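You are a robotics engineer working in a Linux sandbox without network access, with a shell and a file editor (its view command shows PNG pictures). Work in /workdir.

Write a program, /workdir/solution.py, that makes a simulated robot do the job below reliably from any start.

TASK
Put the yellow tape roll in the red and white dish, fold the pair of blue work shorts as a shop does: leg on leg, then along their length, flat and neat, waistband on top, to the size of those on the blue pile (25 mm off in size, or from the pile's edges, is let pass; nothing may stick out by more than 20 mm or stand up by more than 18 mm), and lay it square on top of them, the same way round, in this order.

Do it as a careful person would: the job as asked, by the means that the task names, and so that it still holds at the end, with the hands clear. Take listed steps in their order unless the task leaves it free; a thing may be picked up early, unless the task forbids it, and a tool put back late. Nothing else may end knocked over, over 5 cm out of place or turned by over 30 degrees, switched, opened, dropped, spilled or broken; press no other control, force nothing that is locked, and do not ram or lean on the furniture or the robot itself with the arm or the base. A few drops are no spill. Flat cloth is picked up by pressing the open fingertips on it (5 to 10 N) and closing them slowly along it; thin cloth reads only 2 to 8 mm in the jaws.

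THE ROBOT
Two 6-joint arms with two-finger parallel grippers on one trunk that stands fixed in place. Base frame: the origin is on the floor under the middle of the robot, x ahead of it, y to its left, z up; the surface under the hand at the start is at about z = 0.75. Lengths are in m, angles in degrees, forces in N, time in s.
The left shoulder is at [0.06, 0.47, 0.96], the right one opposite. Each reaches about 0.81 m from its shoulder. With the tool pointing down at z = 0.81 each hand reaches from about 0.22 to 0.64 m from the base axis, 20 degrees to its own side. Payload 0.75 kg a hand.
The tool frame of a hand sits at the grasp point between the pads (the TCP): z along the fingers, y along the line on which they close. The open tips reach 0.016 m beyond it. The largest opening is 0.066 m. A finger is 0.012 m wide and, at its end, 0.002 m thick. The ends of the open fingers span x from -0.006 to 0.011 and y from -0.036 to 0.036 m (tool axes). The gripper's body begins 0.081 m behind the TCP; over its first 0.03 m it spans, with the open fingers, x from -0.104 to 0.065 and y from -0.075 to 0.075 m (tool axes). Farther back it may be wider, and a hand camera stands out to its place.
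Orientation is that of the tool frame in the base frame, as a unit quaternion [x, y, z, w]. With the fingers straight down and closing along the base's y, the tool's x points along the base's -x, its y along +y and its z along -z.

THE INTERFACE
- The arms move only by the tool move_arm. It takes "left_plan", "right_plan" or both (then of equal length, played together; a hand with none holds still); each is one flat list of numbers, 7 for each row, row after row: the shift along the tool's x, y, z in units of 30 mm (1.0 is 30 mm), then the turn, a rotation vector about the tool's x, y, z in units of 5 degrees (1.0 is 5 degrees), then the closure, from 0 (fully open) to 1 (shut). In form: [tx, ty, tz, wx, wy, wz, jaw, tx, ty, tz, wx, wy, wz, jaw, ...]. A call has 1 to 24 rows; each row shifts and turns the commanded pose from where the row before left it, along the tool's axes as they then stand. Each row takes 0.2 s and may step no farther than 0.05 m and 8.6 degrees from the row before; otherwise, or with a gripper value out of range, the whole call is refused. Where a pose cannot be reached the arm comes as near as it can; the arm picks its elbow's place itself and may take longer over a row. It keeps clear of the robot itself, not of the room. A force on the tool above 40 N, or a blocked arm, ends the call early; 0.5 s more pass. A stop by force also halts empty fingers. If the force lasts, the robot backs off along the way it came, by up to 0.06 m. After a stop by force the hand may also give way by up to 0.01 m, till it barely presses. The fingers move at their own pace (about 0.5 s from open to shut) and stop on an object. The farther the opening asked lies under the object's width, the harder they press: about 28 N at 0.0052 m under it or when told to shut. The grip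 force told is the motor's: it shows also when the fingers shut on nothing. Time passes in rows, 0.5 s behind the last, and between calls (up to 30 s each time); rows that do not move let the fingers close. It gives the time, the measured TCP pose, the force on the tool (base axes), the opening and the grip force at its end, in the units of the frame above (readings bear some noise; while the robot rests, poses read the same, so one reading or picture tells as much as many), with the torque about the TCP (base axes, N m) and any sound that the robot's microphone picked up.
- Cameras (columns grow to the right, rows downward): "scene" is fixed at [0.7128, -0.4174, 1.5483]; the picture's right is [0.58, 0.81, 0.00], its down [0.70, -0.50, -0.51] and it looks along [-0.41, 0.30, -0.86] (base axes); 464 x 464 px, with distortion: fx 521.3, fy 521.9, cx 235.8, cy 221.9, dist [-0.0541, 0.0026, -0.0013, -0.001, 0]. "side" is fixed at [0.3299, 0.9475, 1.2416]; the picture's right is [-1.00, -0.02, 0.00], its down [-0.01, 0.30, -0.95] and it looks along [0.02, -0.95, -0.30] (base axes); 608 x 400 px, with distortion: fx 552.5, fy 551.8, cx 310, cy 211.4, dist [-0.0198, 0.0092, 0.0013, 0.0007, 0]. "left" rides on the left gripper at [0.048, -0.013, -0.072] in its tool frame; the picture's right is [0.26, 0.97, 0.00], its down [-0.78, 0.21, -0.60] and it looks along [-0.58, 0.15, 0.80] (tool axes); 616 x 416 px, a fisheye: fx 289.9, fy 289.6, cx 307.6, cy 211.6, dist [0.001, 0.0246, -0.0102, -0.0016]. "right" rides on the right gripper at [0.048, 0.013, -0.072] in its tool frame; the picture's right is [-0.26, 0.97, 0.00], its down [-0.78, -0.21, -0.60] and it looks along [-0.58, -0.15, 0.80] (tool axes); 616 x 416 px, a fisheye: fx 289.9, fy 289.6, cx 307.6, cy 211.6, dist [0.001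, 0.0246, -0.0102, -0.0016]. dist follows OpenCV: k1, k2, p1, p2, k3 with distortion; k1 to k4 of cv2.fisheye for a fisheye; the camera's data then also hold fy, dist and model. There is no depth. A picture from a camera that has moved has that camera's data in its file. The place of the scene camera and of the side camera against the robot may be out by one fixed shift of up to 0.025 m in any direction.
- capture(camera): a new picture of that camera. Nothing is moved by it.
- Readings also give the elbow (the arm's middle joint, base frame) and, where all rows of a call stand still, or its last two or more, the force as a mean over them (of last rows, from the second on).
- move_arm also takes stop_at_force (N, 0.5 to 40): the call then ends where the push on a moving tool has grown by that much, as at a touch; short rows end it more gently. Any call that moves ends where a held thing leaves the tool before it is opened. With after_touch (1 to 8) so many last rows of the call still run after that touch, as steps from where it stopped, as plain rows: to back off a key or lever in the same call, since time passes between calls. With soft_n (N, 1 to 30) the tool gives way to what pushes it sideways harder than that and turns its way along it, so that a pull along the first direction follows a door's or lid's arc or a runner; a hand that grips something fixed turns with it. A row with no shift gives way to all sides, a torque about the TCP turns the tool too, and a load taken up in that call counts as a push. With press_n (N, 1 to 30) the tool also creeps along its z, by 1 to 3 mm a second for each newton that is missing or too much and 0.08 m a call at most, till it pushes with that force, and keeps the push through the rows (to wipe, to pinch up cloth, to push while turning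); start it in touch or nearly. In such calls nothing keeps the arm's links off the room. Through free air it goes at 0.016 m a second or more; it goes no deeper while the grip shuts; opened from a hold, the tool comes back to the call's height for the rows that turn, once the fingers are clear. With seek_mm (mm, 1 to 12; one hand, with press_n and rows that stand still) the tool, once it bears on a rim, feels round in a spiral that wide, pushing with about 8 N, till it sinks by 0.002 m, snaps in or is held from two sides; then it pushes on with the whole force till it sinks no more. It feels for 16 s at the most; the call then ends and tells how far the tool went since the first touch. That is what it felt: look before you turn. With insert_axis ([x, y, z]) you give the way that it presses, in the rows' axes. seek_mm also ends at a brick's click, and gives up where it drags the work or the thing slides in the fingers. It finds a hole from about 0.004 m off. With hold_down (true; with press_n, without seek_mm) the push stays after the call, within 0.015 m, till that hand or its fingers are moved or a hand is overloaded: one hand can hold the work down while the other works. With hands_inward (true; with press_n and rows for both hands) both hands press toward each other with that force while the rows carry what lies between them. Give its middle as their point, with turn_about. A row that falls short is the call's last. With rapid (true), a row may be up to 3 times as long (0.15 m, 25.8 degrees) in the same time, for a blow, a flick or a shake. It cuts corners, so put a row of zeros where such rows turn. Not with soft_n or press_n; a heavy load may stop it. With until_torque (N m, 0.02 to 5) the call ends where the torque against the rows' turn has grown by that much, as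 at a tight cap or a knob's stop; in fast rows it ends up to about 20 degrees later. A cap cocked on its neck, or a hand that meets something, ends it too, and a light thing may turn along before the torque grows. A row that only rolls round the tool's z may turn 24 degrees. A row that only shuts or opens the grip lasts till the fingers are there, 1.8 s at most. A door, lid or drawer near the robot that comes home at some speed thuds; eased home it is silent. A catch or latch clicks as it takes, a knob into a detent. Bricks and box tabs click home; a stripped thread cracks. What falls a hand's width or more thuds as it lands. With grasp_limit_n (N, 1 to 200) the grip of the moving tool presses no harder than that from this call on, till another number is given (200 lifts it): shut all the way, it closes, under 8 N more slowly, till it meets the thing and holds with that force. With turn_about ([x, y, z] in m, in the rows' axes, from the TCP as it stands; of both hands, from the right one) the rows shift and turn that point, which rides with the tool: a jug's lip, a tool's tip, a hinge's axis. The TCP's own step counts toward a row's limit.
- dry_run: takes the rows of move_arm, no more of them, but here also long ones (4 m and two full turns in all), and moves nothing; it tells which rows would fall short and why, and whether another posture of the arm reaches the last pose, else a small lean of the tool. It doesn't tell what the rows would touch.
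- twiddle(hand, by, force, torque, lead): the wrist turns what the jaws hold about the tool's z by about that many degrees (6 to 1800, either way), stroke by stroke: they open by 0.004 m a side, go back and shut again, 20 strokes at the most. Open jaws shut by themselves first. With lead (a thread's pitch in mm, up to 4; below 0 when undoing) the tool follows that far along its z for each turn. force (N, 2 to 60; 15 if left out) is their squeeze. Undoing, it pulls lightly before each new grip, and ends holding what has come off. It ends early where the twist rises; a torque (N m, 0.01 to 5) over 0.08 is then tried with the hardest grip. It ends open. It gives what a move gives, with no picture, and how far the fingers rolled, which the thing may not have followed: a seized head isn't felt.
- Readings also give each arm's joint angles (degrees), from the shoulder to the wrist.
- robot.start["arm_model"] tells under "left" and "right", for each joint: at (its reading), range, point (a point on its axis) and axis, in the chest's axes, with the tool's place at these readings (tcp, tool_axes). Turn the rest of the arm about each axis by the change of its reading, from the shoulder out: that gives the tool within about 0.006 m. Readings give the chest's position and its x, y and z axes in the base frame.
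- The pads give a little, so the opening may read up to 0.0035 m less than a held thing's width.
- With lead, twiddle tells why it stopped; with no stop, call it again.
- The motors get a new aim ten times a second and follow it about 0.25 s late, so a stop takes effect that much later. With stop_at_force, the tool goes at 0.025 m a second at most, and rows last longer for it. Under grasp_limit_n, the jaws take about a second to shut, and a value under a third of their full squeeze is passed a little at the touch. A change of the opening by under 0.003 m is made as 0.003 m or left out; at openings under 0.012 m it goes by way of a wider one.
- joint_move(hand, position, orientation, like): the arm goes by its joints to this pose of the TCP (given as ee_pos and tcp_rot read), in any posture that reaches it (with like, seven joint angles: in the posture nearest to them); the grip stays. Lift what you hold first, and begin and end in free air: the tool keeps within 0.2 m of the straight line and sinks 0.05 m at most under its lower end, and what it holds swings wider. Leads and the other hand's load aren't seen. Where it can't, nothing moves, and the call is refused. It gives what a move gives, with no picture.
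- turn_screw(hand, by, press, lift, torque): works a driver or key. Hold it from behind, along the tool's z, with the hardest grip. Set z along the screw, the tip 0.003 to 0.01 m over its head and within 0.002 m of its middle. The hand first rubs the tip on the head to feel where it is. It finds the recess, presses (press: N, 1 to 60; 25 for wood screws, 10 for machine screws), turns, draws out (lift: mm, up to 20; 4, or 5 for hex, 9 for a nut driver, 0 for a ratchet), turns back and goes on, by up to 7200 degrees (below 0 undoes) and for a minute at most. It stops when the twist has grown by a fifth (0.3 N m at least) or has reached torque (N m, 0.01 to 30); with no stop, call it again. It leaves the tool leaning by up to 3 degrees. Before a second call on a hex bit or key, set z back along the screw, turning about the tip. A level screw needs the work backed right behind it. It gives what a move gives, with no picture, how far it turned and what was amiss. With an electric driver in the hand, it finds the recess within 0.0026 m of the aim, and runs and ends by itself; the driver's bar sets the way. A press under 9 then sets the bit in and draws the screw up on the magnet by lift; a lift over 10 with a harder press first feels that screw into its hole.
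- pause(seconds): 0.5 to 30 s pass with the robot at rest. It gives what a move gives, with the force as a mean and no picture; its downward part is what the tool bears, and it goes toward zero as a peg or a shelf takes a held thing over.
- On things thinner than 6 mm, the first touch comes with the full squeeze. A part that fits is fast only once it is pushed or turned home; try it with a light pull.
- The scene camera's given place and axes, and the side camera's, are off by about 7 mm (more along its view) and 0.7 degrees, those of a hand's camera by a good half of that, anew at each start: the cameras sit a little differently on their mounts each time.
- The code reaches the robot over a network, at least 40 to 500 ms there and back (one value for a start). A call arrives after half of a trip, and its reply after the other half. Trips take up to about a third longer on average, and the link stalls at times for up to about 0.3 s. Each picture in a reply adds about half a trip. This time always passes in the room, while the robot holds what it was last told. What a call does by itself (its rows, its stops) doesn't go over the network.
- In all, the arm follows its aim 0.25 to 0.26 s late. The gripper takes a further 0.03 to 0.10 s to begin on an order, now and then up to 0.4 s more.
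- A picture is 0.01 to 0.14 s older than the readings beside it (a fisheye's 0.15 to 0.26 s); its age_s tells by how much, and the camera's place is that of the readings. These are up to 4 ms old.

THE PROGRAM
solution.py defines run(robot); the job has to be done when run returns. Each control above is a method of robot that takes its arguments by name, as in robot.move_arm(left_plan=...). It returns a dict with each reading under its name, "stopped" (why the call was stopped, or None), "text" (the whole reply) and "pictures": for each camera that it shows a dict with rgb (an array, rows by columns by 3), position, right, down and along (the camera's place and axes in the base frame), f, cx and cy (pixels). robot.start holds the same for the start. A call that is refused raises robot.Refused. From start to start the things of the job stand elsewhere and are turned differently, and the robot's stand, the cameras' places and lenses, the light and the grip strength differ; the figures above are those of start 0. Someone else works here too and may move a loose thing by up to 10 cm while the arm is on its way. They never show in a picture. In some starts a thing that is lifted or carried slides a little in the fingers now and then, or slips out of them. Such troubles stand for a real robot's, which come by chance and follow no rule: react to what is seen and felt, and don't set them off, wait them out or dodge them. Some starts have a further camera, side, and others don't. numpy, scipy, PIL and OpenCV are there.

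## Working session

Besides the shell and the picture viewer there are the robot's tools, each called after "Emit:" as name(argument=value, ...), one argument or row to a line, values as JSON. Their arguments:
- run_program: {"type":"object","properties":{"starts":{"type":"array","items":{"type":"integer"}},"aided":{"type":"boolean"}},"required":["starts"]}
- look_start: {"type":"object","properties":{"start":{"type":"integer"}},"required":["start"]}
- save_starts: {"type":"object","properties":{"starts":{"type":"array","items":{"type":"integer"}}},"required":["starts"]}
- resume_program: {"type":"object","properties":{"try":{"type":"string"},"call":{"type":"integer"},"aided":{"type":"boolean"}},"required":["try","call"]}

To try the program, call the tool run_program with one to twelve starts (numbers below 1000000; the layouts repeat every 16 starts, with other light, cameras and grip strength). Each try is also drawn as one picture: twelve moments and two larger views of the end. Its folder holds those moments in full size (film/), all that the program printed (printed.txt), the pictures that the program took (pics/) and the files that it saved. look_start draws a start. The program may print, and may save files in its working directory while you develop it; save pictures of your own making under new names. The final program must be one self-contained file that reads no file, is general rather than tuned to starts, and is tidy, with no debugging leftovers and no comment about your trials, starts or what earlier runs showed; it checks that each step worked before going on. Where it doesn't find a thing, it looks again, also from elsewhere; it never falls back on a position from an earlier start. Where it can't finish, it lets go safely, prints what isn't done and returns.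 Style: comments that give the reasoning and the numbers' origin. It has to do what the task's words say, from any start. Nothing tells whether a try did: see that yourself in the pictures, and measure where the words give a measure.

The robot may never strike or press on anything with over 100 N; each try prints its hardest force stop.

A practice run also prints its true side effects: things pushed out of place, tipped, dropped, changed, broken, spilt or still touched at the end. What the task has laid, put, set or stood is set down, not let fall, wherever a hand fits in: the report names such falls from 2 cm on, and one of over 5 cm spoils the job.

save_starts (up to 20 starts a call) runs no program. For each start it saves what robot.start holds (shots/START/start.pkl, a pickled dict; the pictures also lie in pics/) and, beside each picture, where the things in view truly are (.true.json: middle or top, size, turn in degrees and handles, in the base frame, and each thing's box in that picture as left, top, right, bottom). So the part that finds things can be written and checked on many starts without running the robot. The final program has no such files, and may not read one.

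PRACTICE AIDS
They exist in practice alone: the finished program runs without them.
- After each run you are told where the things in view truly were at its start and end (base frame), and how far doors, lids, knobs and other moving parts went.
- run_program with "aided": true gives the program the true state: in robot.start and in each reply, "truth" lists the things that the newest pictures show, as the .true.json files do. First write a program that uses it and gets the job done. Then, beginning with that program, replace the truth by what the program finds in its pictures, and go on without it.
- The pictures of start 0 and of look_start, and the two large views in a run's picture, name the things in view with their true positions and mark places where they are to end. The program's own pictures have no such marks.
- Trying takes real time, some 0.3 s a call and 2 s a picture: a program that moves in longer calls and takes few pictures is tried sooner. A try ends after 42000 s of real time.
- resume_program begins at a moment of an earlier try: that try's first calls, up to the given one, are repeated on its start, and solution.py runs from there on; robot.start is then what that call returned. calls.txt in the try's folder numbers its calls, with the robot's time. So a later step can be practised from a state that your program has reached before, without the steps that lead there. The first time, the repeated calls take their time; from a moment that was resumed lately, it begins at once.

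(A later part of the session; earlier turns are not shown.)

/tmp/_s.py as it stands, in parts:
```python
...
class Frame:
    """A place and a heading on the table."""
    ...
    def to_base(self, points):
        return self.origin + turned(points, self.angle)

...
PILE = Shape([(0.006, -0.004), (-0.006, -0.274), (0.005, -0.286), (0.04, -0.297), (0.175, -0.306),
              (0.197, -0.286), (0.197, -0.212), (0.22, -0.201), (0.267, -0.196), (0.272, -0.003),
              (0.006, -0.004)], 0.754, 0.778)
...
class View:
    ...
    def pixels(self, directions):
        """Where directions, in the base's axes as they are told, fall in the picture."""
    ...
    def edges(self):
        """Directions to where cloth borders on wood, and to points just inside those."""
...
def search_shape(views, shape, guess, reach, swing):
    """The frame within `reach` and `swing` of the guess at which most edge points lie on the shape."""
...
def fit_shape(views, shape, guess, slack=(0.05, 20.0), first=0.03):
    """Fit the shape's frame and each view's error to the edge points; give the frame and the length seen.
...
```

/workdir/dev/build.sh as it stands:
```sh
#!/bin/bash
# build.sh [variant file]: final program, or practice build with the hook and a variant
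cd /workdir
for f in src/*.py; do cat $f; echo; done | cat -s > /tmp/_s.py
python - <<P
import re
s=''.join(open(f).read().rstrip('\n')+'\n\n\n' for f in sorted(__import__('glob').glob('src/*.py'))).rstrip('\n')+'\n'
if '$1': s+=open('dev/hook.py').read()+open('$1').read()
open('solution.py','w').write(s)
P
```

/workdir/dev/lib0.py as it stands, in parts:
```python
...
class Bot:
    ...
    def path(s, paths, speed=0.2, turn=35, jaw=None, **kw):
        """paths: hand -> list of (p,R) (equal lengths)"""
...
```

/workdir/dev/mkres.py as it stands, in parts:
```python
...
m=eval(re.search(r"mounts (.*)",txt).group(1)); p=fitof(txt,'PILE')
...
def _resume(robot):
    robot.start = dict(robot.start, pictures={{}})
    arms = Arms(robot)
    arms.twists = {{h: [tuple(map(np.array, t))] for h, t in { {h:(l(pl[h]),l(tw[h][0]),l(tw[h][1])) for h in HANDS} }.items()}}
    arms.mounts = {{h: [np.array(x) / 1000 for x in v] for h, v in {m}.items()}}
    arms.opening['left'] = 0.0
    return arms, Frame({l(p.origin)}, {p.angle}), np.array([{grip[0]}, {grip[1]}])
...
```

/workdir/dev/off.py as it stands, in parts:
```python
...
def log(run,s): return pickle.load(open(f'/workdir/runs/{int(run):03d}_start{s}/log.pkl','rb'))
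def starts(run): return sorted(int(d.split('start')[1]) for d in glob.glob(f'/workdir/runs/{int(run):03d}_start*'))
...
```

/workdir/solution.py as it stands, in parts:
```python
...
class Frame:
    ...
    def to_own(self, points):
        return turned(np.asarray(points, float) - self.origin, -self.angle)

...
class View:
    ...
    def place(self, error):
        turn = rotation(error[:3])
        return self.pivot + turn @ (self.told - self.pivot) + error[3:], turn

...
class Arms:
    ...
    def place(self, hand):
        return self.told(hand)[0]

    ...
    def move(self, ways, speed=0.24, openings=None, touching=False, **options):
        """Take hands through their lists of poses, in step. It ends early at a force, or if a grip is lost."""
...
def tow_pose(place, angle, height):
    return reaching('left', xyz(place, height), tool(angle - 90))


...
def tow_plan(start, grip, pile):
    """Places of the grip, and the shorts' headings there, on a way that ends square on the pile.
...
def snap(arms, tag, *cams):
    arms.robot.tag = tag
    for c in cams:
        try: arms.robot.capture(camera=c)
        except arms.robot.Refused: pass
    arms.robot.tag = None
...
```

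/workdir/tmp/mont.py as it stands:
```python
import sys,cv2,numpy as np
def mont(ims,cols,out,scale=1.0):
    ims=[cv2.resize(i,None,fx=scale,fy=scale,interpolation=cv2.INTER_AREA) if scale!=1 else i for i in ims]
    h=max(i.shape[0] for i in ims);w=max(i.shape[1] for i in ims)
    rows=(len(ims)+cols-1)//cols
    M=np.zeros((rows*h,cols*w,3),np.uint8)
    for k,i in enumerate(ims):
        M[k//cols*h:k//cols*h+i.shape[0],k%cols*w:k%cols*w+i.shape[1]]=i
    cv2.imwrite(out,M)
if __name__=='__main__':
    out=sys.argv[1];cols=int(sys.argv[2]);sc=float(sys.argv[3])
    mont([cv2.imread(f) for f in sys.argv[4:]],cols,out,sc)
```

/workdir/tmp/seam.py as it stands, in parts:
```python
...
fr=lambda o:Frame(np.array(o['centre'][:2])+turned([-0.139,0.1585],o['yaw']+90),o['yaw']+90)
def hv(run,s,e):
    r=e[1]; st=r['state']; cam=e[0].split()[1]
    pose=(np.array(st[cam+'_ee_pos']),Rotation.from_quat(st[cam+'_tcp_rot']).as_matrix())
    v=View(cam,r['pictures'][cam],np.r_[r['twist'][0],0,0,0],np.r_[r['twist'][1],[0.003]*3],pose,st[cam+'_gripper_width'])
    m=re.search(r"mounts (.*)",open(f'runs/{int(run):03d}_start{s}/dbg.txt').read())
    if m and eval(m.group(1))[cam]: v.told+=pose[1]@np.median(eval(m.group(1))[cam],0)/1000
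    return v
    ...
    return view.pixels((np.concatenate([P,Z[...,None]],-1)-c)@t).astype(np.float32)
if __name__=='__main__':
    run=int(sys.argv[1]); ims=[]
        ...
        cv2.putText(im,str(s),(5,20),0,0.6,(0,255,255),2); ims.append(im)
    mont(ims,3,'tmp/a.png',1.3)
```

```bash
cd /workdir; for s in 32 33 34 35 36 37 38 39 40 41 42 43; do echo -n "$s "; grep -h "draw_onto" runs/018_start$s/dbg.txt | head -1 | sed 's/.*p=\(\[[^]]*\]\).*/\1/' | tr '\n' ' '; done; echo; python tmp/tow3.py 18; python tmp/fin.py 18; python tmp/tow3.py 21;  python tmp/fin.py 21
```

```text
32 [0.47  0.397 0.854] 33 [0.513 0.385 0.851] 34 [0.51  0.393 0.852] 35 [0.525 0.385 0.852] 36 [0.506 0.391 0.854] 37 [0.484 0.411 0.853] 38 [0.476 0.401 0.854] 39 [0.457 0.402 0.856] 40 [0.549 0.39  0.852] 41 [0.472 0.395 0.854] 42 [0.608 0.413 0.849] 43 [0.572 0.404 0.853] 
32 pile 0.358 0.531  2 angle -8.6 (-8.3) centre [-13, -11] [-13, -13] tcp [24, -40] res [[6,0],[-3,-3],[-4,6],[3,-1],[-2,-2]] moved 
33 pile 0.389 0.516  0 angle -4.8 (-6.4) centre [-9, -14] [-6, -13] tcp [26, -45] res [[-1,-8],[-4,1],[4,-3],[2,1],[-1,9]] moved 
34 pile 0.372 0.513  4 angle -6.4 (-6.3) centre [-6, -14] [-5, -14] tcp [29, -48] res [[0,-1],[-9,-1],[-2,0],[6,-7],[4,9]] moved 
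35 pile 0.395 0.512  3 angle -7.0 (-7.0) centre [-17, -11] [-16, -13] tcp [35, -38] res [[12,-9],[-10,-16],[6,11],[19,25],[-27,-11]] moved 
36 pile 0.386 0.521  1 angle -8.9 (-7.7) centre [-17, -21] [-18, -24] tcp [24, -45] res [[8,-4],[5,-11],[0,12],[14,6],[-26,-3]] moved 
37 pile 0.364 0.530  6 angle -8.0 (-7.7) centre [-19, -17] [-18, -19] tcp [15, -39] res [[10,-6],[-9,-7],[-2,12],[16,7],[-15,-5]] moved 
38 pile 0.373 0.540  1 angle -5.9 (-6.3) centre [-30, -17] [-29, -18] tcp [13, -48] res [[8,-6],[-1,-8],[2,1],[6,12],[-16,1]] moved 
39 pile 0.353 0.547  1 angle -6.2 (-5.9) centre [-27, -12] [-27, -13] tcp [11, -47] res [[9,-1],[-5,-12],[0,-7],[1,10],[-5,9]] moved [0, 0, 28, 28, 28, 28, 28]
40 pile 0.421 0.521 -1 angle -7.2 (-7.6) centre [-10, -17] [-10, -18] tcp [32, -40] res [[-5,-7],[-8,3],[4,0],[7,-7],[2,10]] moved 
41 pile 0.362 0.539  1 angle -8.0 (-9.4) centre [-23, -14] [-19, -13] tcp [21, -49] res [[-5,-14],[-3,1],[10,8],[19,8],[-21,-4]] moved 
42 pile 0.463 0.519  0 angle -3.7 (-4.2) centre [-12, -13] [-10, -13] tcp [21, -47] res [[2,-2],[-6,-4],[1,-4],[6,7],[-4,4]] moved [0, 0, 6, 6, 6, 6, 6]
43 pile 0.454 0.536 -4 angle -6.2 (-6.5) centre [-14, -22] [-12, -22] tcp [24, -45] res [[0,-5],[-6,4],[-2,0],[5,-5],[3,6]] moved 
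== 32  0 0.875 pile moved [0, 0] -1.0 fit err [2, 5] -0.4 
   ext [[279, -29, 7], [20, 3, 14], [-27, -278, -4], [162, -335, -6]] hemL,R [112, -319, -21] [162, -335, -6] waistR,L [263, -226, 4] [255, -220, 21] neck [279, -29, 7]
    releas 18/37, find_s 17/37, placed 23/37, pat1 23/28, pat2 24/26, pat3 24/26, pat4 23/26, pat5 24/26, pat6 24/26, pat7 23/24, pat8 21/24
== 33  1 0.9 pile moved [1, 0] 0.0 fit err [8, -1] -0.1 
   ext [[282, -34, 17], [6, -14, 11], [-20, -284, -4], [174, -326, 6]] hemL,R [138, -320, -20] [174, -326, 6] waistR,L [266, -220, 5] [251, -224, 15] neck [282, -34, 17]
    releas 15/45, find_s 13/44, placed 14/40, pat1 14/29, pat2 14/28, pat3 14/27, pat4 14/27, pat5 14/27, pat6 15/26, pat7 15/24, pat8 15/24
== 34  2 0.875 pile moved [0, 0] 0.0 fit err [9, -3] 0.5 
   ext [[285, -34, 7], [17, -4, 8], [-23, -282, 1], [180, -327, 5]] hemL,R [128, -322, -16] [180, -327, 5] waistR,L [273, -232, 3] [258, -221, 20] neck [285, -34, 7]
    releas 21/38, find_s 15/26, placed 22/34, pat1 22/27, pat2 22/27, pat3 22/27, pat4 22/27, pat5 22/26, pat6 22/27, pat7 21/26, pat8 20/26
== 35  3 0.9 pile moved [0, 1] 0.0 fit err [10, -1] -2.6 
   ext [[284, -25, 11], [18, -10, 17], [-39, -293, 5], [133, -341, -24]] hemL,R [84, -338, -27] [133, -341, -24] waistR,L [277, -202, -4] [271, -217, 16] neck [284, -25, 11]
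    releas 18/40, find_s 14/38, placed 19/37, pat1 19/30, pat2 20/26, pat3 20/27, pat4 20/26, pat5 20/26, pat6 21/26, pat7 21/26, pat8 16/26
== 36  4 0.875 pile moved [1, 0] 0.0 fit err [3, 0] 0.0 
   ext [[281, -32, 13], [20, -9, 14], [-28, -294, 9], [129, -342, -30]] hemL,R [101, -327, -31] [129, -342, -30] waistR,L [268, -234, 7] [262, -216, 22] neck [282, -37, 4]
    releas 21/39, find_s 20/41, placed 24/39, pat1 24/30, pat2 24/28, pat3 24/27, pat4 25/26, pat5 25/26, pat6 25/26, pat7 25/26, pat8 22/26
== 37  5 0.9 pile moved [1, 0] 0.0 fit err [-4, 4] 0.0 
   ext [[141, -342, -30], [276, -29, 6], [17, -9, 8], [-41, -285, 2]] hemL,R [101, -341, -27] [141, -342, -30] waistR,L [269, -226, 6] [255, -218, 22] neck [276, -29, 6]
    releas 21/44, find_s 20/43, placed 24/32, pat1 24/27, pat2 25/26, pat3 25/26, pat4 25/26, pat5 25/26, pat6 26/26, pat7 25/25, pat8 22/25
== 38  6 0.875 pile moved [0, 0] 0.0 fit err [-4, -2] 0.2 
   ext [[264, -31, 8], [-1, -14, 24], [-40, -294, -17], [136, -335, -8]] hemL,R [111, -337, -31] [136, -335, -8] waistR,L [251, -215, 6] [243, -229, 16] neck [263, -36, 16]
    releas 18/39, find_s 17/27, placed 15/33, pat1 15/30, pat2 15/25, pat3 16/25, pat4 16/26, pat5 16/25, pat6 18/27, pat7 18/25, pat8 16/25
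== 39  7 0.9 pile moved [-20, 19] 2.0 fit err [-3, 0] 0.8 
   ext [[289, -55, 9], [28, -19, 17], [-27, -306, -5], [163, -344, -10]] hemL,R [128, -353, -31] [163, -344, -10] waistR,L [265, -236, 4] [252, -253, 11] neck [287, -64, 13]
    releas 18/35, find_s 18/23, placed 12/36, pat1 12/30, pat2 12/25, pat3 12/25, pat4 12/25, pat5 12/25, pat6 12/25, pat7 11/24, pat8 11/24
== 40  8 0.875 pile moved [1, 0] 0.0 fit err [12, -1] -0.9 
   ext [[287, -41, 7], [7, -10, 12], [-29, -278, 2], [170, -329, 1]] hemL,R [129, -325, -21] [170, -329, 1] waistR,L [267, -237, 6] [257, -225, 19] neck [287, -41, 7]
    releas 21/51, find_s 20/50, placed 19/32, pat1 19/27, pat2 19/26, pat3 19/26, pat4 19/26, pat5 19/26, pat6 20/27, pat7 20/24, pat8 19/24
== 41  9 0.9 pile moved [0, 0] 0.0 fit err [3, -2] -0.1 
   ext [[284, -32, 13], [-2, -12, 1], [-38, -275, 1], [131, -336, -19]] hemL,R [107, -318, -20] [131, -336, -19] waistR,L [269, -223, 7] [258, -221, 21] neck [284, -32, 13]
    releas 19/46, find_s 18/44, placed 20/37, pat1 20/30, pat2 21/26, pat3 21/25, pat4 21/25, pat5 21/24, pat6 21/24, pat7 21/24, pat8 21/24
== 42  10 0.875 pile moved [-3, 4] 1.0 fit err [3, -3] 0.5 
   ext [[280, -33, 12], [10, -12, 5], [-21, -294, 2], [172, -333, 3]] hemL,R [129, -327, -27] [172, -333, 3] waistR,L [272, -218, 6] [253, -229, 12] neck [279, -38, 21]
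    releas 17/35, find_s 14/35, placed 11/36, pat1 11/30, pat2 11/30, pat3 11/30, pat4 11/29, pat5 12/28, pat6 13/28, pat7 13/28, pat8 12/28
== 43  11 0.9 pile moved [1, 0] 0.0 fit err [3, 0] -0.1 
   ext [[275, -42, 5], [6, -16, 13], [-30, -286, -9], [170, -338, -14]] hemL,R [119, -321, -30] [170, -338, -14] waistR,L [263, -238, 7] [245, -227, 28] neck [275, -42, 5]
    releas 28/48, find_s 24/48, placed 28/37, pat1 28/30, pat2 28/30, pat3 28/30, pat4 28/29, pat5 28/28, pat6 28/28, pat7 28/28, pat8 28/28
55 pile 0.353 0.547  1 angle 5.1 (4.9) centre [-14, 16] [-12, 16] tcp [12, -40] res [[10,-2],[-4,-4],[-3,-2],[-2,9],[-1,0]] moved [0, 0, 0, 0, 16, 15, 15]
56 pile 0.421 0.521 -1 angle -0.2 (0.6) centre [8, -3] [12, -5] tcp [33, -38] res [[-4,-8],[-13,6],[0,-10],[9,-1],[8,12]] moved 
58 pile 0.463 0.520  0 angle 1.1 (1.0) centre [8, 7] [9, 6] tcp [21, -38] res [[1,4],[4,1],[-6,-3],[-7,-10],[7,9]] moved 
59 pile 0.454 0.536 -4 angle 0.4 (0.9) centre [-4, 4] [-2, 3] tcp [22, -40] res [[0,-4],[-14,9],[-6,-10],[-7,-16],[26,21]] moved 
60 pile 0.376 0.515  0 angle 5.8 (5.8) centre [-22, 27] [-20, 28] tcp [-6, -20] res [[2,-3],[-6,-8],[5,-8],[0,8],[-2,11]] moved [0, 0, 0, 0, 34, 34, 34]
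61 pile 0.385 0.527  2 angle 1.1 (1.6) centre [-2, 6] [1, 5] tcp [20, -41] res [[-1,-10],[-12,9],[0,-18],[-6,-2],[19,21]] moved 
62 pile 0.490 0.530  6 angle 8.6 (8.6) centre [-1, 37] [0, 37] tcp [15, -18] res [[26,9],[-4,-11],[-16,-13],[-16,21],[10,-6]] moved 
63 pile 0.442 0.519  5 angle 1.9 (1.5) centre [-6, 7] [-5, 7] tcp [3, -32] res [[4,1],[-1,-12],[2,-18],[-4,6],[-1,23]] moved [0, 0, 0, 0, 16, 16, 16]
64 pile 0.358 0.531  2 angle 6.2 (7.2) centre [-20, 27] [-14, 24] tcp [3, -24] res [[12,-5],[-10,-5],[-2,4],[2,10],[-2,-5]] moved [0, 0, 0, 0, 21, 21, 21]
65 pile 0.389 0.516  0 angle 1.2 (1.3) centre [4, 9] [5, 8] tcp [28, -43] res [[-4,-7],[-8,5],[1,-18],[-6,-10],[17,29]] moved [0, 0, 0, 0, 64, 64, 64]
66 pile 0.372 0.513  4 angle 3.9 (3.8) centre [8, 20] [9, 20] tcp [22, -36] res [[-2,-3],[1,5],[-1,1],[2,-3],[0,0]] moved [0, 0, 0, 0, 4, 4, 4]
73 pile 0.362 0.539  1 angle -0.8 (-0.1) centre [-4, 10] [1, 7] tcp [22, -45] res [[2,-6],[-10,7],[-6,-1],[6,-4],[8,3]] moved 
== 55  pile moved [-12, 9] 2.0 fit err [-6, 0] 1.0 
   ext [[203, -308, 3], [262, 8, 8], [4, -7, 19], [5, -291, 3]] hemL,R [166, -326, 5] [203, -308, 3] waistR,L [275, -175, 3] [264, -181, 14] neck [263, 5, 16]
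    releas 21/35, find_s 20/27, placed 18/41, pat 18/29, pat 19/29, pat 14/29
== 56  pile moved [0, 0] 0.0 fit err [11, -2] -1.1 
   ext [[285, -16, 3], [8, -14, 6], [-2, -281, 18], [213, -308, -1]] hemL,R [173, -326, -9] [213, -308, -1] waistR,L [295, -201, 2] [273, -211, 11] neck [284, -19, 11]
    releas 25/33, find_s 21/26, placed 17/41, pat 17/41, pat 17/40, pat 17/26, pat 12/26, pat 11/24
== 58  pile moved [-1, 1] 0.0 fit err [2, 0] 0.2 
   ext [[217, -302, -7], [276, -1, 4], [11, 3, 13], [19, -282, -2]] hemL,R [187, -314, 3] [217, -302, -7] waistR,L [281, -200, 4] [267, -190, 18] neck [276, -1, 4]
    releas 21/43, find_s 20/43, placed 17/31, pat 18/29, pat 18/28, pat 18/25
== 59  pile moved [0, 0] 0.0 fit err [1, 1] -0.2 
   ext [[265, -11, 6], [-1, -5, 18], [-13, -273, 8], [220, -291, 0]] hemL,R [172, -313, 1] [220, -291, 0] waistR,L [267, -208, 5] [258, -198, 17] neck [265, -11, 6]
    releas 17/43, find_s 16/43, placed 17/33, pat 18/27, pat 19/26, pat 19/27, pat 19/24, pat 17/24, pat 17/23
== 60  pile moved [-29, 18] 5.0 fit err [4, 0] -0.3 
   ext [[205, -298, 7], [287, 3, 11], [11, -2, 9], [7, -289, -1]] hemL,R [165, -322, -6] [205, -298, 7] waistR,L [286, -180, 2] [278, -200, 10] neck [286, -5, 16]
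    releas 19/30, find_s 18/24, placed 11/36, pat 12/27, pat 13/27, pat 13/26, pat 12/26, pat 10/26, pat 10/21
== 61  pile moved [-1, 1] 0.0 fit err [0, 0] 0.4 
   ext [[218, -289, 6], [270, -9, 9], [-1, -12, 8], [-7, -274, 18]] hemL,R [185, -313, 1] [218, -289, 6] waistR,L [271, -192, 4] [260, -213, 13] neck [272, -17, 15]
    releas 25/42, find_s 24/42, placed 15/37, pat 15/31, pat 16/31, pat 15/30, pat 16/26, pat 13/26
== 62  pile moved [0, 0] 0.0 fit err [0, 34] 0.1 
   ext [[230, -276, 7], [234, 37, -22], [5, 22, 3], [21, -280, -1]] hemL,R [180, -320, 1] [230, -276, 7] waistR,L [261, -122, 3] [256, -155, 9] neck [236, 33, -12]
    releas 20/37, find_s 16/26, placed 12/35, pat 12/25, pat 13/25, pat 13/24, pat 13/23, pat 9/23
== 63  pile moved [-14, 8] 3.0 fit err [0, 3] -0.1 
   ext [[166, -332, 3], [289, -21, 18], [17, -4, 9], [6, -297, 4]] hemL,R [166, -332, 3] [201, -299, 8] waistR,L [280, -197, 2] [273, -223, 7] neck [287, -30, 23]
    releas 22/37, find_s 9/25, placed 8/33, pat 8/26, pat 9/26, pat 7/26, pat 7/23
== 64  pile moved [-18, 10] 3.0 fit err [0, 1] 0.0 
   ext [[204, -304, 8], [263, 20, 11], [6, -1, 27], [1, -283, 2]] hemL,R [162, -321, -9] [204, -304, 8] waistR,L [280, -165, 3] [270, -173, 12] neck [263, 20, 11]
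    releas 18/37, find_s 18/25, placed 13/42, pat 14/30, pat 14/29, pat 14/27, pat 12/27
== 65  pile moved [-57, 30] 11.0 fit err [8, -5] -0.4 
   ext [[247, -331, -12], [351, -79, -7], [83, -22, 14], [33, -287, 15]] hemL,R [209, -353, -16] [247, -331, -12] waistR,L [317, -261, -16] [305, -268, -2] neck [354, -82, 1]
    releas 22/39, find_s 17/36, placed -2/34, pat -2/32, pat -2/29
== 66  pile moved [-3, 2] 1.0 fit err [13, -3] 0.6 
   ext [[217, -297, -1], [278, 18, 11], [6, 3, 9], [22, -270, 9]] hemL,R [193, -288, 1] [217, -297, -1] waistR,L [293, -176, 3] [269, -170, 17] neck [278, 18, 11]
    releas 20/52, find_s 17/49, placed 17/36, pat 17/35, pat 16/33, pat 17/32
== 73  pile moved [0, 0] 0.0 fit err [-1, -5] 0.0 
   ext [[199, -306, 7], [269, 1, 9], [5, 2, 16], [-12, -266, 16]] hemL,R [171, -305, 1] [199, -306, 7] waistR,L [279, -193, 5] [261, -193, 15] neck [269, 1, 9]
    releas 24/46, find_s 23/46, placed 21/38, pat 21/25, pat 22/25, pat 21/26, pat 22/26, pat 15/25, pat 15/24
```

```bash
cd /workdir; cat > dev/t2.py <<'E'
def _body(robot):
    arms, pile, grip = _resume(robot)
    places, angles = tow_plan(arms.place('left')[:2], grip, pile)
    n = len(places)
    heights = np.interp(range(n), *zip(*PROFILE))
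    poses = [tow_pose(*step) for step in zip(places, angles, heights)]
    for leg in LEGS: arms.move({'left': poses[slice(*leg)]}, speed=SPEED)
    snap(arms, 'end', 'left')
    o = _T['pair of blue work shorts']; m = lambda p: np.round(pile.to_own(np.array(p)[..., :2]) * 1000).astype(int).tolist()
    print('corners', m(o['own_corners']), 'neck', m(o['neck']), 'ext', m(o['corners']))
E
cat > dev/var.sh <<'E'
#!/bin/bash
# var.sh run start body "settings"
cd /workdir; (echo "$4"; cat $3) > tmp/body.py; python dev/mkres.py $1 $2 tmp/body.py && dev/build.sh dev/res.py && python -c "import ast;ast.parse(open('solution.py').read())"
E
chmod +x dev/var.sh; dev/var.sh 21 65 dev/t2.py "PROFILE=((0,0.855),(17,0.855),(20,0.822)); LEGS=((0,7),(7,21)); SPEED=0.15"
```

```text
call 101
```

Emit:
resume_program(
  try="021_start65",
  call=101,
  aided=true,
)

```text
start 65: the program ran to its end; ended at 153 s after 3 calls; force stops 0; side effects: work shorts is still touched; picture: runs/023_start65/film.png
truly, at the start (base frame, m): yellow tape roll middle [0.492, -0.317, 0.759], turned -62.0 degrees; pocket dish top [0.304, -0.387, 0.758], turned -103.0 degrees; pair of blue work shorts middle [0.461, 0.02, 0.753], its own corners (two of the hem, then the upper outer ends) [[0.223, 0.337, 0.756], [0.223, -0.297, 0.756], [0.703, -0.178, 0.757], [0.702, 0.215, 0.761]], the middle of its top edge [0.703, 0.02, 0.752], 100% lying open; red and white dish middle [0.304, -0.387, 0.767], turned -103.0 degrees
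truly, at the end (base frame, m): yellow tape roll middle [0.302, -0.388, 0.767], turned -62.0 degrees; pocket dish top [0.304, -0.387, 0.758], turned -103.0 degrees; pair of blue work shorts middle [0.382, 0.534, 0.791], its own corners (two of the hem, then the upper outer ends) [[0.438, 0.364, 0.765], [0.474, 0.389, 0.772], [0.528, 0.471, 0.76], [0.521, 0.461, 0.787]], the middle of its top edge [0.537, 0.65, 0.795], 30% lying open; folded pair of blue work shorts middle [0.366, 0.531, 0.774], turned -86.0 degrees; folded pair of blue work shorts middle [0.383, 0.511, 0.758], turned -93.0 degrees; red and white dish middle [0.304, -0.387, 0.767], turned -103.0 degrees
corners [[181, -305], [217, -279], [270, -197], [264, -207]] neck [278, -18] ext [[278, -18], [20, -9], [4, -277], [217, -279]]
```

```bash
cd /workdir; dev/var.sh 21 65 dev/t2.py "PROFILE=((0,0.855),(4,0.855),(7,0.92),(12,0.92),(15,0.855),(17,0.855),(20,0.822)); LEGS=((0,7),(7,21)); SPEED=0.15"
```

```text
call 101
```

Emit:
resume_program(
  try="021_start65",
  call=101,
  aided=true,
)

```text
start 65: the program ran to its end; ended at 153 s after 3 calls; force stops 0; side effects: work shorts is still touched; picture: runs/024_start65/film.png
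truly, at the start (base frame, m): yellow tape roll middle [0.492, -0.317, 0.759], turned -62.0 degrees; pocket dish top [0.304, -0.387, 0.758], turned -103.0 degrees; pair of blue work shorts middle [0.461, 0.02, 0.753], its own corners (two of the hem, then the upper outer ends) [[0.223, 0.337, 0.756], [0.223, -0.297, 0.756], [0.703, -0.178, 0.757], [0.702, 0.215, 0.761]], the middle of its top edge [0.703, 0.02, 0.752], 100% lying open; red and white dish middle [0.304, -0.387, 0.767], turned -103.0 degrees
truly, at the end (base frame, m): yellow tape roll middle [0.302, -0.388, 0.767], turned -62.0 degrees; pocket dish top [0.304, -0.387, 0.758], turned -103.0 degrees; pair of blue work shorts middle [0.381, 0.533, 0.792], its own corners (two of the hem, then the upper outer ends) [[0.446, 0.36, 0.778], [0.475, 0.387, 0.784], [0.533, 0.465, 0.786], [0.519, 0.457, 0.798]], the middle of its top edge [0.538, 0.647, 0.806], 31% lying open; folded pair of blue work shorts middle [0.389, 0.516, 0.774], turned -90.0 degrees; folded pair of blue work shorts middle [0.383, 0.51, 0.758], turned -93.0 degrees; red and white dish middle [0.304, -0.387, 0.767], turned -103.0 degrees
corners [[190, -309], [218, -281], [275, -203], [261, -211]] neck [279, -21] ext [[279, -19], [23, -7], [1, -276], [190, -309]]
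```

```bash
cd /workdir; dev/var.sh 21 65 dev/t2.py "PROFILE=((0,0.855),(4,0.855),(7,0.90),(12,0.90),(15,0.855),(17,0.855),(20,0.822)); LEGS=((0,7),(7,21)); SPEED=0.15"
```

```text
call 101
```

Emit:
resume_program(
  try="021_start65",
  call=101,
  aided=true,
)

```text
start 65: the program ran to its end; ended at 153 s after 3 calls; force stops 0; side effects: work shorts is still touched; picture: runs/025_start65/film.png
truly, at the start (base frame, m): yellow tape roll middle [0.492, -0.317, 0.759], turned -62.0 degrees; pocket dish top [0.304, -0.387, 0.758], turned -103.0 degrees; pair of blue work shorts middle [0.461, 0.02, 0.753], its own corners (two of the hem, then the upper outer ends) [[0.223, 0.337, 0.756], [0.223, -0.297, 0.756], [0.703, -0.178, 0.757], [0.702, 0.215, 0.761]], the middle of its top edge [0.703, 0.02, 0.752], 100% lying open; red and white dish middle [0.304, -0.387, 0.767], turned -103.0 degrees
truly, at the end (base frame, m): yellow tape roll middle [0.302, -0.388, 0.767], turned -62.0 degrees; pocket dish top [0.304, -0.387, 0.758], turned -103.0 degrees; pair of blue work shorts middle [0.381, 0.534, 0.792], its own corners (two of the hem, then the upper outer ends) [[0.445, 0.361, 0.778], [0.475, 0.387, 0.784], [0.533, 0.466, 0.786], [0.519, 0.459, 0.799]], the middle of its top edge [0.538, 0.648, 0.806], 31% lying open; folded pair of blue work shorts middle [0.389, 0.516, 0.774], turned -90.0 degrees; folded pair of blue work shorts middle [0.383, 0.51, 0.758], turned -93.0 degrees; red and white dish middle [0.304, -0.387, 0.767], turned -103.0 degrees
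corners [[188, -308], [218, -281], [275, -202], [261, -209]] neck [279, -20] ext [[279, -18], [23, -6], [0, -274], [218, -281]]
```

```bash
cd /workdir; dev/var.sh 21 65 dev/t2.py "PROFILE=((0,0.855),(6,0.855),(8,0.93),(12,0.93),(16,0.855),(17,0.85),(20,0.822)); LEGS=((0,7),(7,21)); SPEED=0.15"
```

```text
call 101
```

Emit:
resume_program(
  try="021_start65",
  call=101,
  aided=true,
)

```text
start 65: the program ran to its end; ended at 153 s after 3 calls; force stops 0; side effects: work shorts is still touched; picture: runs/026_start65/film.png
truly, at the start (base frame, m): yellow tape roll middle [0.492, -0.317, 0.759], turned -62.0 degrees; pocket dish top [0.304, -0.387, 0.758], turned -103.0 degrees; pair of blue work shorts middle [0.461, 0.02, 0.753], its own corners (two of the hem, then the upper outer ends) [[0.223, 0.337, 0.756], [0.223, -0.297, 0.756], [0.703, -0.178, 0.757], [0.702, 0.215, 0.761]], the middle of its top edge [0.703, 0.02, 0.752], 100% lying open; red and white dish middle [0.304, -0.387, 0.767], turned -103.0 degrees
truly, at the end (base frame, m): yellow tape roll middle [0.302, -0.388, 0.767], turned -62.0 degrees; pocket dish top [0.304, -0.387, 0.758], turned -103.0 degrees; pair of blue work shorts middle [0.381, 0.533, 0.792], its own corners (two of the hem, then the upper outer ends) [[0.447, 0.361, 0.778], [0.476, 0.388, 0.785], [0.534, 0.466, 0.786], [0.519, 0.459, 0.798]], the middle of its top edge [0.538, 0.648, 0.806], 31% lying open; folded pair of blue work shorts middle [0.389, 0.516, 0.774], turned -90.0 degrees; folded pair of blue work shorts middle [0.383, 0.51, 0.758], turned -93.0 degrees; red and white dish middle [0.304, -0.387, 0.767], turned -103.0 degrees
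corners [[190, -308], [219, -280], [276, -202], [261, -209]] neck [279, -20] ext [[279, -18], [23, -7], [1, -275], [190, -308]]
```

```bash
cd /workdir; cat > tmp/pilefit.py <<'E'
import sys,re; sys.path.insert(0,'dev'); sys.path.insert(0,'tmp')
from seam import *
import copy
def cases(runs):
    for run in runs:
        for s in starts(run):
            try: L=log(run,s)
            except Exception: continue
            es=[e for e in L if e[0].startswith('cap left find_pile')]
            if not es: continue
            e=es[0]; t=fr(max([o for o in e[1]['truth'] if o['name'].startswith('folded')],key=lambda o:o['centre'][2]))
            yield run,s,e,t
if __name__=='__main__':
    ims=[]
    for run,s,e,t in cases([21]):
        if s not in (62,58,66,56): continue
        v=hv(run,s,e); e0=v.error.copy()
        g=search_shape([v],PILE,Frame((0.28,0.66),0),0.15,24); p,seen=fit_shape([v],PILE,g)
        print(s,t.to_own(g.origin)*1000,t.to_own(p.origin)*1000,p.angle-t.angle,seen,np.degrees(e0[:3]),np.degrees(v.error[:3]),v.error[3:]*1000)
        im=cv2.cvtColor(np.asarray(e[1]['pictures']['left']['rgb']),cv2.COLOR_RGB2BGR).copy()
        for q in v.pixels(v.edges()[0]): cv2.circle(im,(int(q[0]),int(q[1])),1,(0,0,255),-1)
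        c,turn=v.place(v.error)
        for f,col in ((p,(0,255,0)),(t,(0,255,255))):
            for a,b in zip(PILE.corners[:-1],PILE.corners[1:]):
                P=f.to_base(np.linspace(a,b,6)); px=v.pixels((np.c_[P,np.full(6,0.778)]-c)@turn); cv2.polylines(im,[px.astype(np.int32)],False,col,1)
        ims.append(im[::-1,::-1])
    mont(ims,2,'tmp/a.png',1.25)
E
python tmp/pilefit.py
```

```text
56 [15.2 20.4] [14.6  0.6] -1.0634800503159871 0.87 [ 2.7  1.3 -0.3] [ 2.7  1.1 -0.3] [0.  0.1 2.3]
58 [ 6.3 23.6] [ 1.4 -0.9] 0.23284928772109867 0.96 [-1.2 -3.4  3.9] [-1.3 -3.8  3.9] [0.  0.1 2.5]
62 [-10.7  34.1] [-0.9 34.6] 0.10187300739451555 0.8 [-1.2  3.   2.3] [-1.5  2.3  2.3] [-0.  -0.   1.4]
66 [  7.6 -16.1] [11.5 -3.9] 0.5678066139426665 0.79 [ 2.5 -1.8  2.3] [ 2.3 -1.7  2.3] [-0.  -0.   2.4]
```

View /workdir/tmp/a.png

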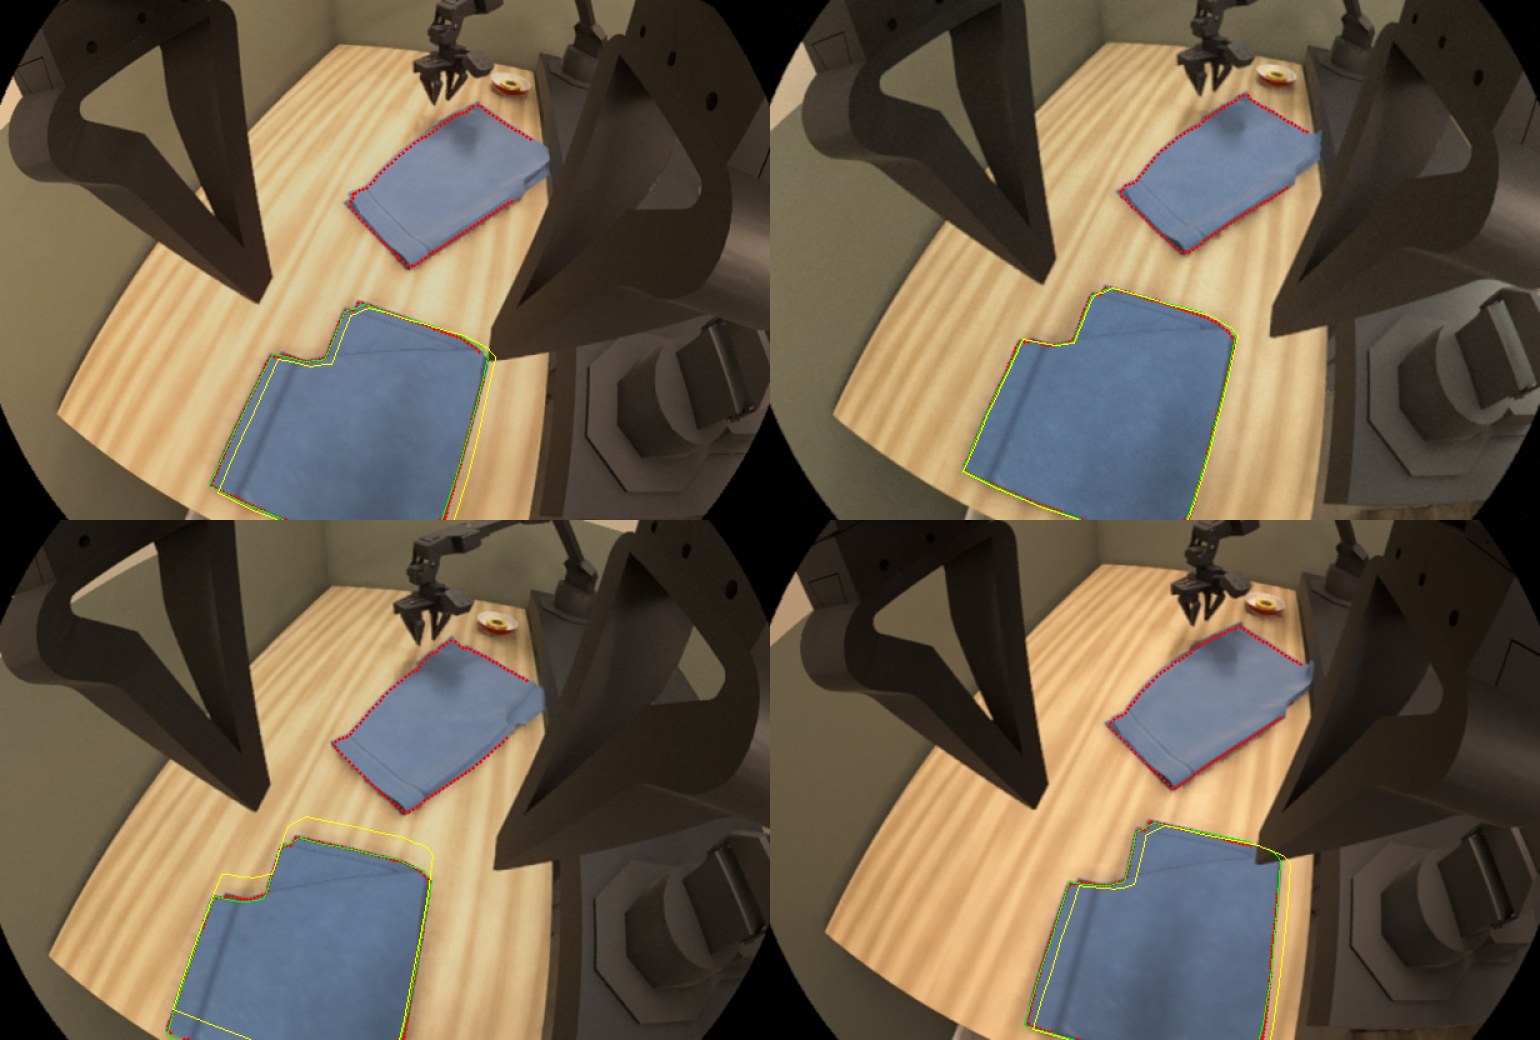

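```bash
cd /workdir; grep -n "fit\|mounts\|find_pile\|SHORT \|STOP" runs/021_start62/dbg.txt | cut -c1-200; grep -B12 "cap left find_pile" runs/021_start62/dbg.txt | cut -c1-150; python - <<'E'
import sys; sys.path.insert(0,'/workdir/dev')
from off import *
np.set_printoptions(precision=3)
for s in (62,58,66):
    L=log(21,s); e=[e for e in L if e[0].startswith('cap left find_pile')][0]; r=e[1]; p=r['pictures']['left']
    print(s,r['state']['left_ee_pos'],r['state']['left_tcp_rot'],r.get('left_ee_pos'),p['position'],p.get('age_s'),r['state']['left_joint angles'])
E
```

```text
5:    fit SHORTS guess [ 0.231 -0.175] 6.0 -> [0.207 0.006] 2.8 seen 1.60 left w=[-0.7 -0.5  1.2] dp=[0. 0. 0.] right w=[8.1 1.3 2.7] dp=[ 0. -1.  1.]
7:    fit SHORTS guess [0.207 0.006] 2.8 -> [0.207 0.006] 2.8 seen 1.00 scene w=[-0.5  1.   0.7] dp=[-7. -3.  1.]
28: 20 t=23.4(79) set_tape_down:782 move R n=1 p=[ 0.313 -0.394  0.778] d=[ 1 -1  3] F=[-2  0  3] w=0.0138 g=33 stop_at_force=10 STOP stopped in row 1 (right hand): the force on the tool changed by as
39:    fit SHORTS guess [0.26 0.03] 0.0 -> [0.231 0.012] 1.2 seen 1.87 left w=[-1.4  4.   2.9] dp=[ 0.  1. -1.] right w=[7.  2.6 1.4] dp=[-0. -1. -2.]
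41:    fit SHORTS guess [0.231 0.012] 1.2 -> [0.231 0.012] 1.2 seen 1.69 scene w=[-0.4  0.6  0.9] dp=[ 4.  4. 11.]
50:    fit WAIST_CORNER guess [0.679 0.215] 6.2 -> [0.676 0.216] 6.1 seen 0.20 left w=[-1.5  3.1  2.4] dp=[ 0. -0. -0.]
62:    fit HEM_CORNER guess [0.252 0.087] 39.2 -> [0.251 0.093] 33.9 seen 0.12 right w=[6.8 2.  1.5] dp=[ 0. -0. -0.]
63: 48 t=60.6(554) approach:665 move R n=4 p=[0.288 0.085 0.833] d=[-1  1 48] F=[ -4 -11   2] w=0.0458 g=0  SHORT right row 2 (row 2: joint 2 at its end (1 is at the shoulder); short by 0.007 m and 1.
66: 51 t=64.0(641) touch:656 move R n=2 p=[0.291 0.081 0.771] d=[ 2 -4  3] F=[2 4 4] w=0.0458 g=0  SHORT right row 2 (row 2: joint 2 at its end (1 is at the shoulder); short by 0.006 m and 2.0 degrees
70: 55 t=75.2(1051) lift:676 move R n=3 p=[0.291 0.081 0.788] d=[ 0 -1 -9] F=[ 3  9 -4] w=0.0034 g=20  SHORT right row 3 (row 3: joint 2 at its end (1 is at the shoulder); short by 0.012 m and 0.0 deg
75:    fit LOWER_HALF guess [ 0.137 -0.075] 55.4 -> [ 0.125 -0.078] 53.9 seen 0.81 scene w=[-0.4  0.5  0.9] dp=[ 4.  5. 10.]
115: 84 t=120.9(2151) find_pile:707 move L n=1 p=[0.379 0.562 1.136] d=[-1  2  6] F=[ 0  0 -2] w=0.0658 g=0  
116: 85 cap left find_pile:708 corners [[0.407, -0.259, 0.776], [0.368, -0.262, 0.752], [0.56, 0.193, 0.753], [0.57, 0.187, 0.766]] top 0.776 neck [0.412, 0.302, 0.769] ext [[0.57, 0.187, 0.766], [0.4
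117:    fit PILE guess [0.321 0.706] 6.0 -> [0.331 0.707] 6.1 seen 0.80 left w=[-1.5  2.3  2.3] dp=[-0. -0.  1.]
123:    fit STRIP guess [ 0.142 -0.102] 56.4 -> [ 0.14  -0.091] 54.7 seen 1.27 left w=[-0.8  3.4  3. ] dp=[-0.  4.  2.] right w=[6.2 2.1 1. ] dp=[-0. -4. -1.] scene w=[-0.5  0.5  0.9] dp=[ 4.  6. 12.]
162:    fit TRAILING_SIDES guess [0.402 0.353] -33.0 -> [0.411 0.356] -35.4 seen 0.42 right w=[7.2 2.2 1.6] dp=[-0. -0.  0.] scene w=[-0.4  0.5  0.9] dp=[ 4.  5. 10.]
165:    fit SEAM guess [0.46 0.31] -48.0 -> [0.472 0.322] -45.0 seen 0.09 left w=[-1.3  3.2  2.3] dp=[-0. -0. -0.]
167:120 t=175.2(4221) draw_onto_pile:1119 move L n=14 p=[0.615 0.472 0.85 ] d=[-62 -67  -5] F=[-20  -1  -1] w=0.0060 g=26  SHORT left  row 12 (row 12: joint 6 at its end (1 is at the shoulder); short 
168:121 t=176.2(4256) draw_onto_pile:1119 move L n=4 p=[0.621 0.477 0.85 ] d=[-56 -62  -5] F=[-18  -2  -1] w=0.0060 g=26  SHORT left  row 1 (row 1: joint 6 at its end (1 is at the shoulder); short by 
169:122 t=177.1(4291) draw_onto_pile:1119 move L n=3 p=[0.627 0.482 0.851] d=[-50 -57  -4] F=[-13  -2   0] w=0.0060 g=26  SHORT left  row 1 (row 1: joint 6 at its end (1 is at the shoulder); short by 
170:123 t=178.0(4324) draw_onto_pile:1119 move L n=3 p=[0.632 0.486 0.85 ] d=[-45 -53  -5] F=[-19  -2   0] w=0.0060 g=26  SHORT left  row 1 (row 1: joint 6 at its end (1 is at the shoulder); short by 
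171:124 t=179.4(4379) draw_onto_pile:1119 move L n=19 p=[0.649 0.525 0.854] d=[ 268 -122   21] F=[-21  -3  -2] w=0.0060 g=25  SHORT left  row 3 (row 3: joint 6 at its end (1 is at the shoulder); short
174:    fit PILE_CORNER guess [0.328 0.683] 10.1 -> [0.33  0.682] 10.4 seen 0.21 left w=[-0.6  2.3  1.7] dp=[-0.  0. -0.]
220:    fit HEAP guess [0.331 0.707] 6.1 -> [0.323 0.716] 5.0 seen 0.63 left w=[-2.4  1.3  4.1] dp=[ 1. -1.  1.]
223:mounts {'left': [[0.1, -1.7, 3.2], [-1.1, -2.3, 4.3], [1.5, -3.1, 3.4]], 'right': [[2.9, -7.6, -5.4], [2.2, -7.7, -5.3], [3.0, -8.4, -9.9]]}
 73 t=105.5(1930) stroke_outward:961 move R n=2 p=[ 0.397 -0.217  0.836] d=[ 2 -4 -2] F=[-2 -1 -7] w=0.0400 g=0  
 74 t=108.8(1946) fold_leg_on_leg:983 move L n=13 p=[0.38  0.558 1.132] d=[ 0 -2  2] F=[-3 -2 -8] w=0.0658 g=0  
 75 t=110.7(1951) approach:665 move R n=6 p=[ 0.344 -0.031  0.789] d=[ 0 -3  2] F=[ -5 -10   2] w=0.0400 g=0  
 76 t=111.7(1962) touch:656 move R n=1 p=[ 0.345 -0.029  0.771] d=[ 0 -1  0] F=[ -8 -14   5] w=0.0400 g=0  
 77 t=113.2(2015) touch:659 grip R n=4 p=[ 0.346 -0.026  0.771] d=[1 1 0] F=[-3 -4  4] w=0.0400 g=0 press_n=2 
 78 t=114.3(2052) stroke_outward:960 move R n=2 p=[ 0.347 -0.025  0.783] d=[2 3 4] F=[-5 -9 -3] w=0.0400 g=0  
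 79 t=115.5(2063) stroke_outward:960 move R n=2 p=[ 0.373 -0.045  0.778] d=[ 0  3 -1] F=[ 8 14 -3] w=0.0400 g=0  
 80 t=116.6(2085) stroke_outward:960 move R n=2 p=[ 0.402 -0.072  0.775] d=[-3  0 -4] F=[ 9 11 -4] w=0.0400 g=0  
 81 t=117.7(2112) stroke_outward:960 move R n=2 p=[ 0.436 -0.096  0.775] d=[-2 -1 -4] F=[2 3 0] w=0.0400 g=0  
 82 t=118.9(2140) stroke_outward:960 move R n=2 p=[ 0.471 -0.118  0.78 ] d=[1 1 1] F=[-14 -12   2] w=0.0400 g=0  
 83 t=120.0(2149) stroke_outward:961 move R n=2 p=[ 0.457 -0.111  0.833] d=[ 3 -4 -5] F=[-2 -2 -5] w=0.0400 g=0  
 84 t=120.9(2151) find_pile:707 move L n=1 p=[0.379 0.562 1.136] d=[-1  2  6] F=[ 0  0 -2] w=0.0658 g=0  
 85 cap left find_pile:708 corners [[0.407, -0.259, 0.776], [0.368, -0.262, 0.752], [0.56, 0.193, 0.753], [0.57, 0.187, 0.766]] top 0.776 neck [0.412,
62 [0.379, 0.5618, 1.1361] [0.719, 0.695, 0.018, 0.018] None [0.365 0.61  1.209] 0.253 [-16.6, -5.4, 0.0, 81.7, 0.9, 101.0, -108.4]
58 [0.3782, 0.5643, 1.1307] [0.731, 0.682, -0.014, -0.015] None [0.373 0.614 1.204] 0.206 [-16.0, -2.3, 0.0, 79.1, -0.9, 105.4, -110.2]
66 [0.3787, 0.5623, 1.1394] [0.72, 0.693, -0.029, 0.017] None [0.369 0.616 1.209] 0.241 [-18.1, -2.0, 0.0, 77.2, 3.3, 106.9, -109.5]
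```

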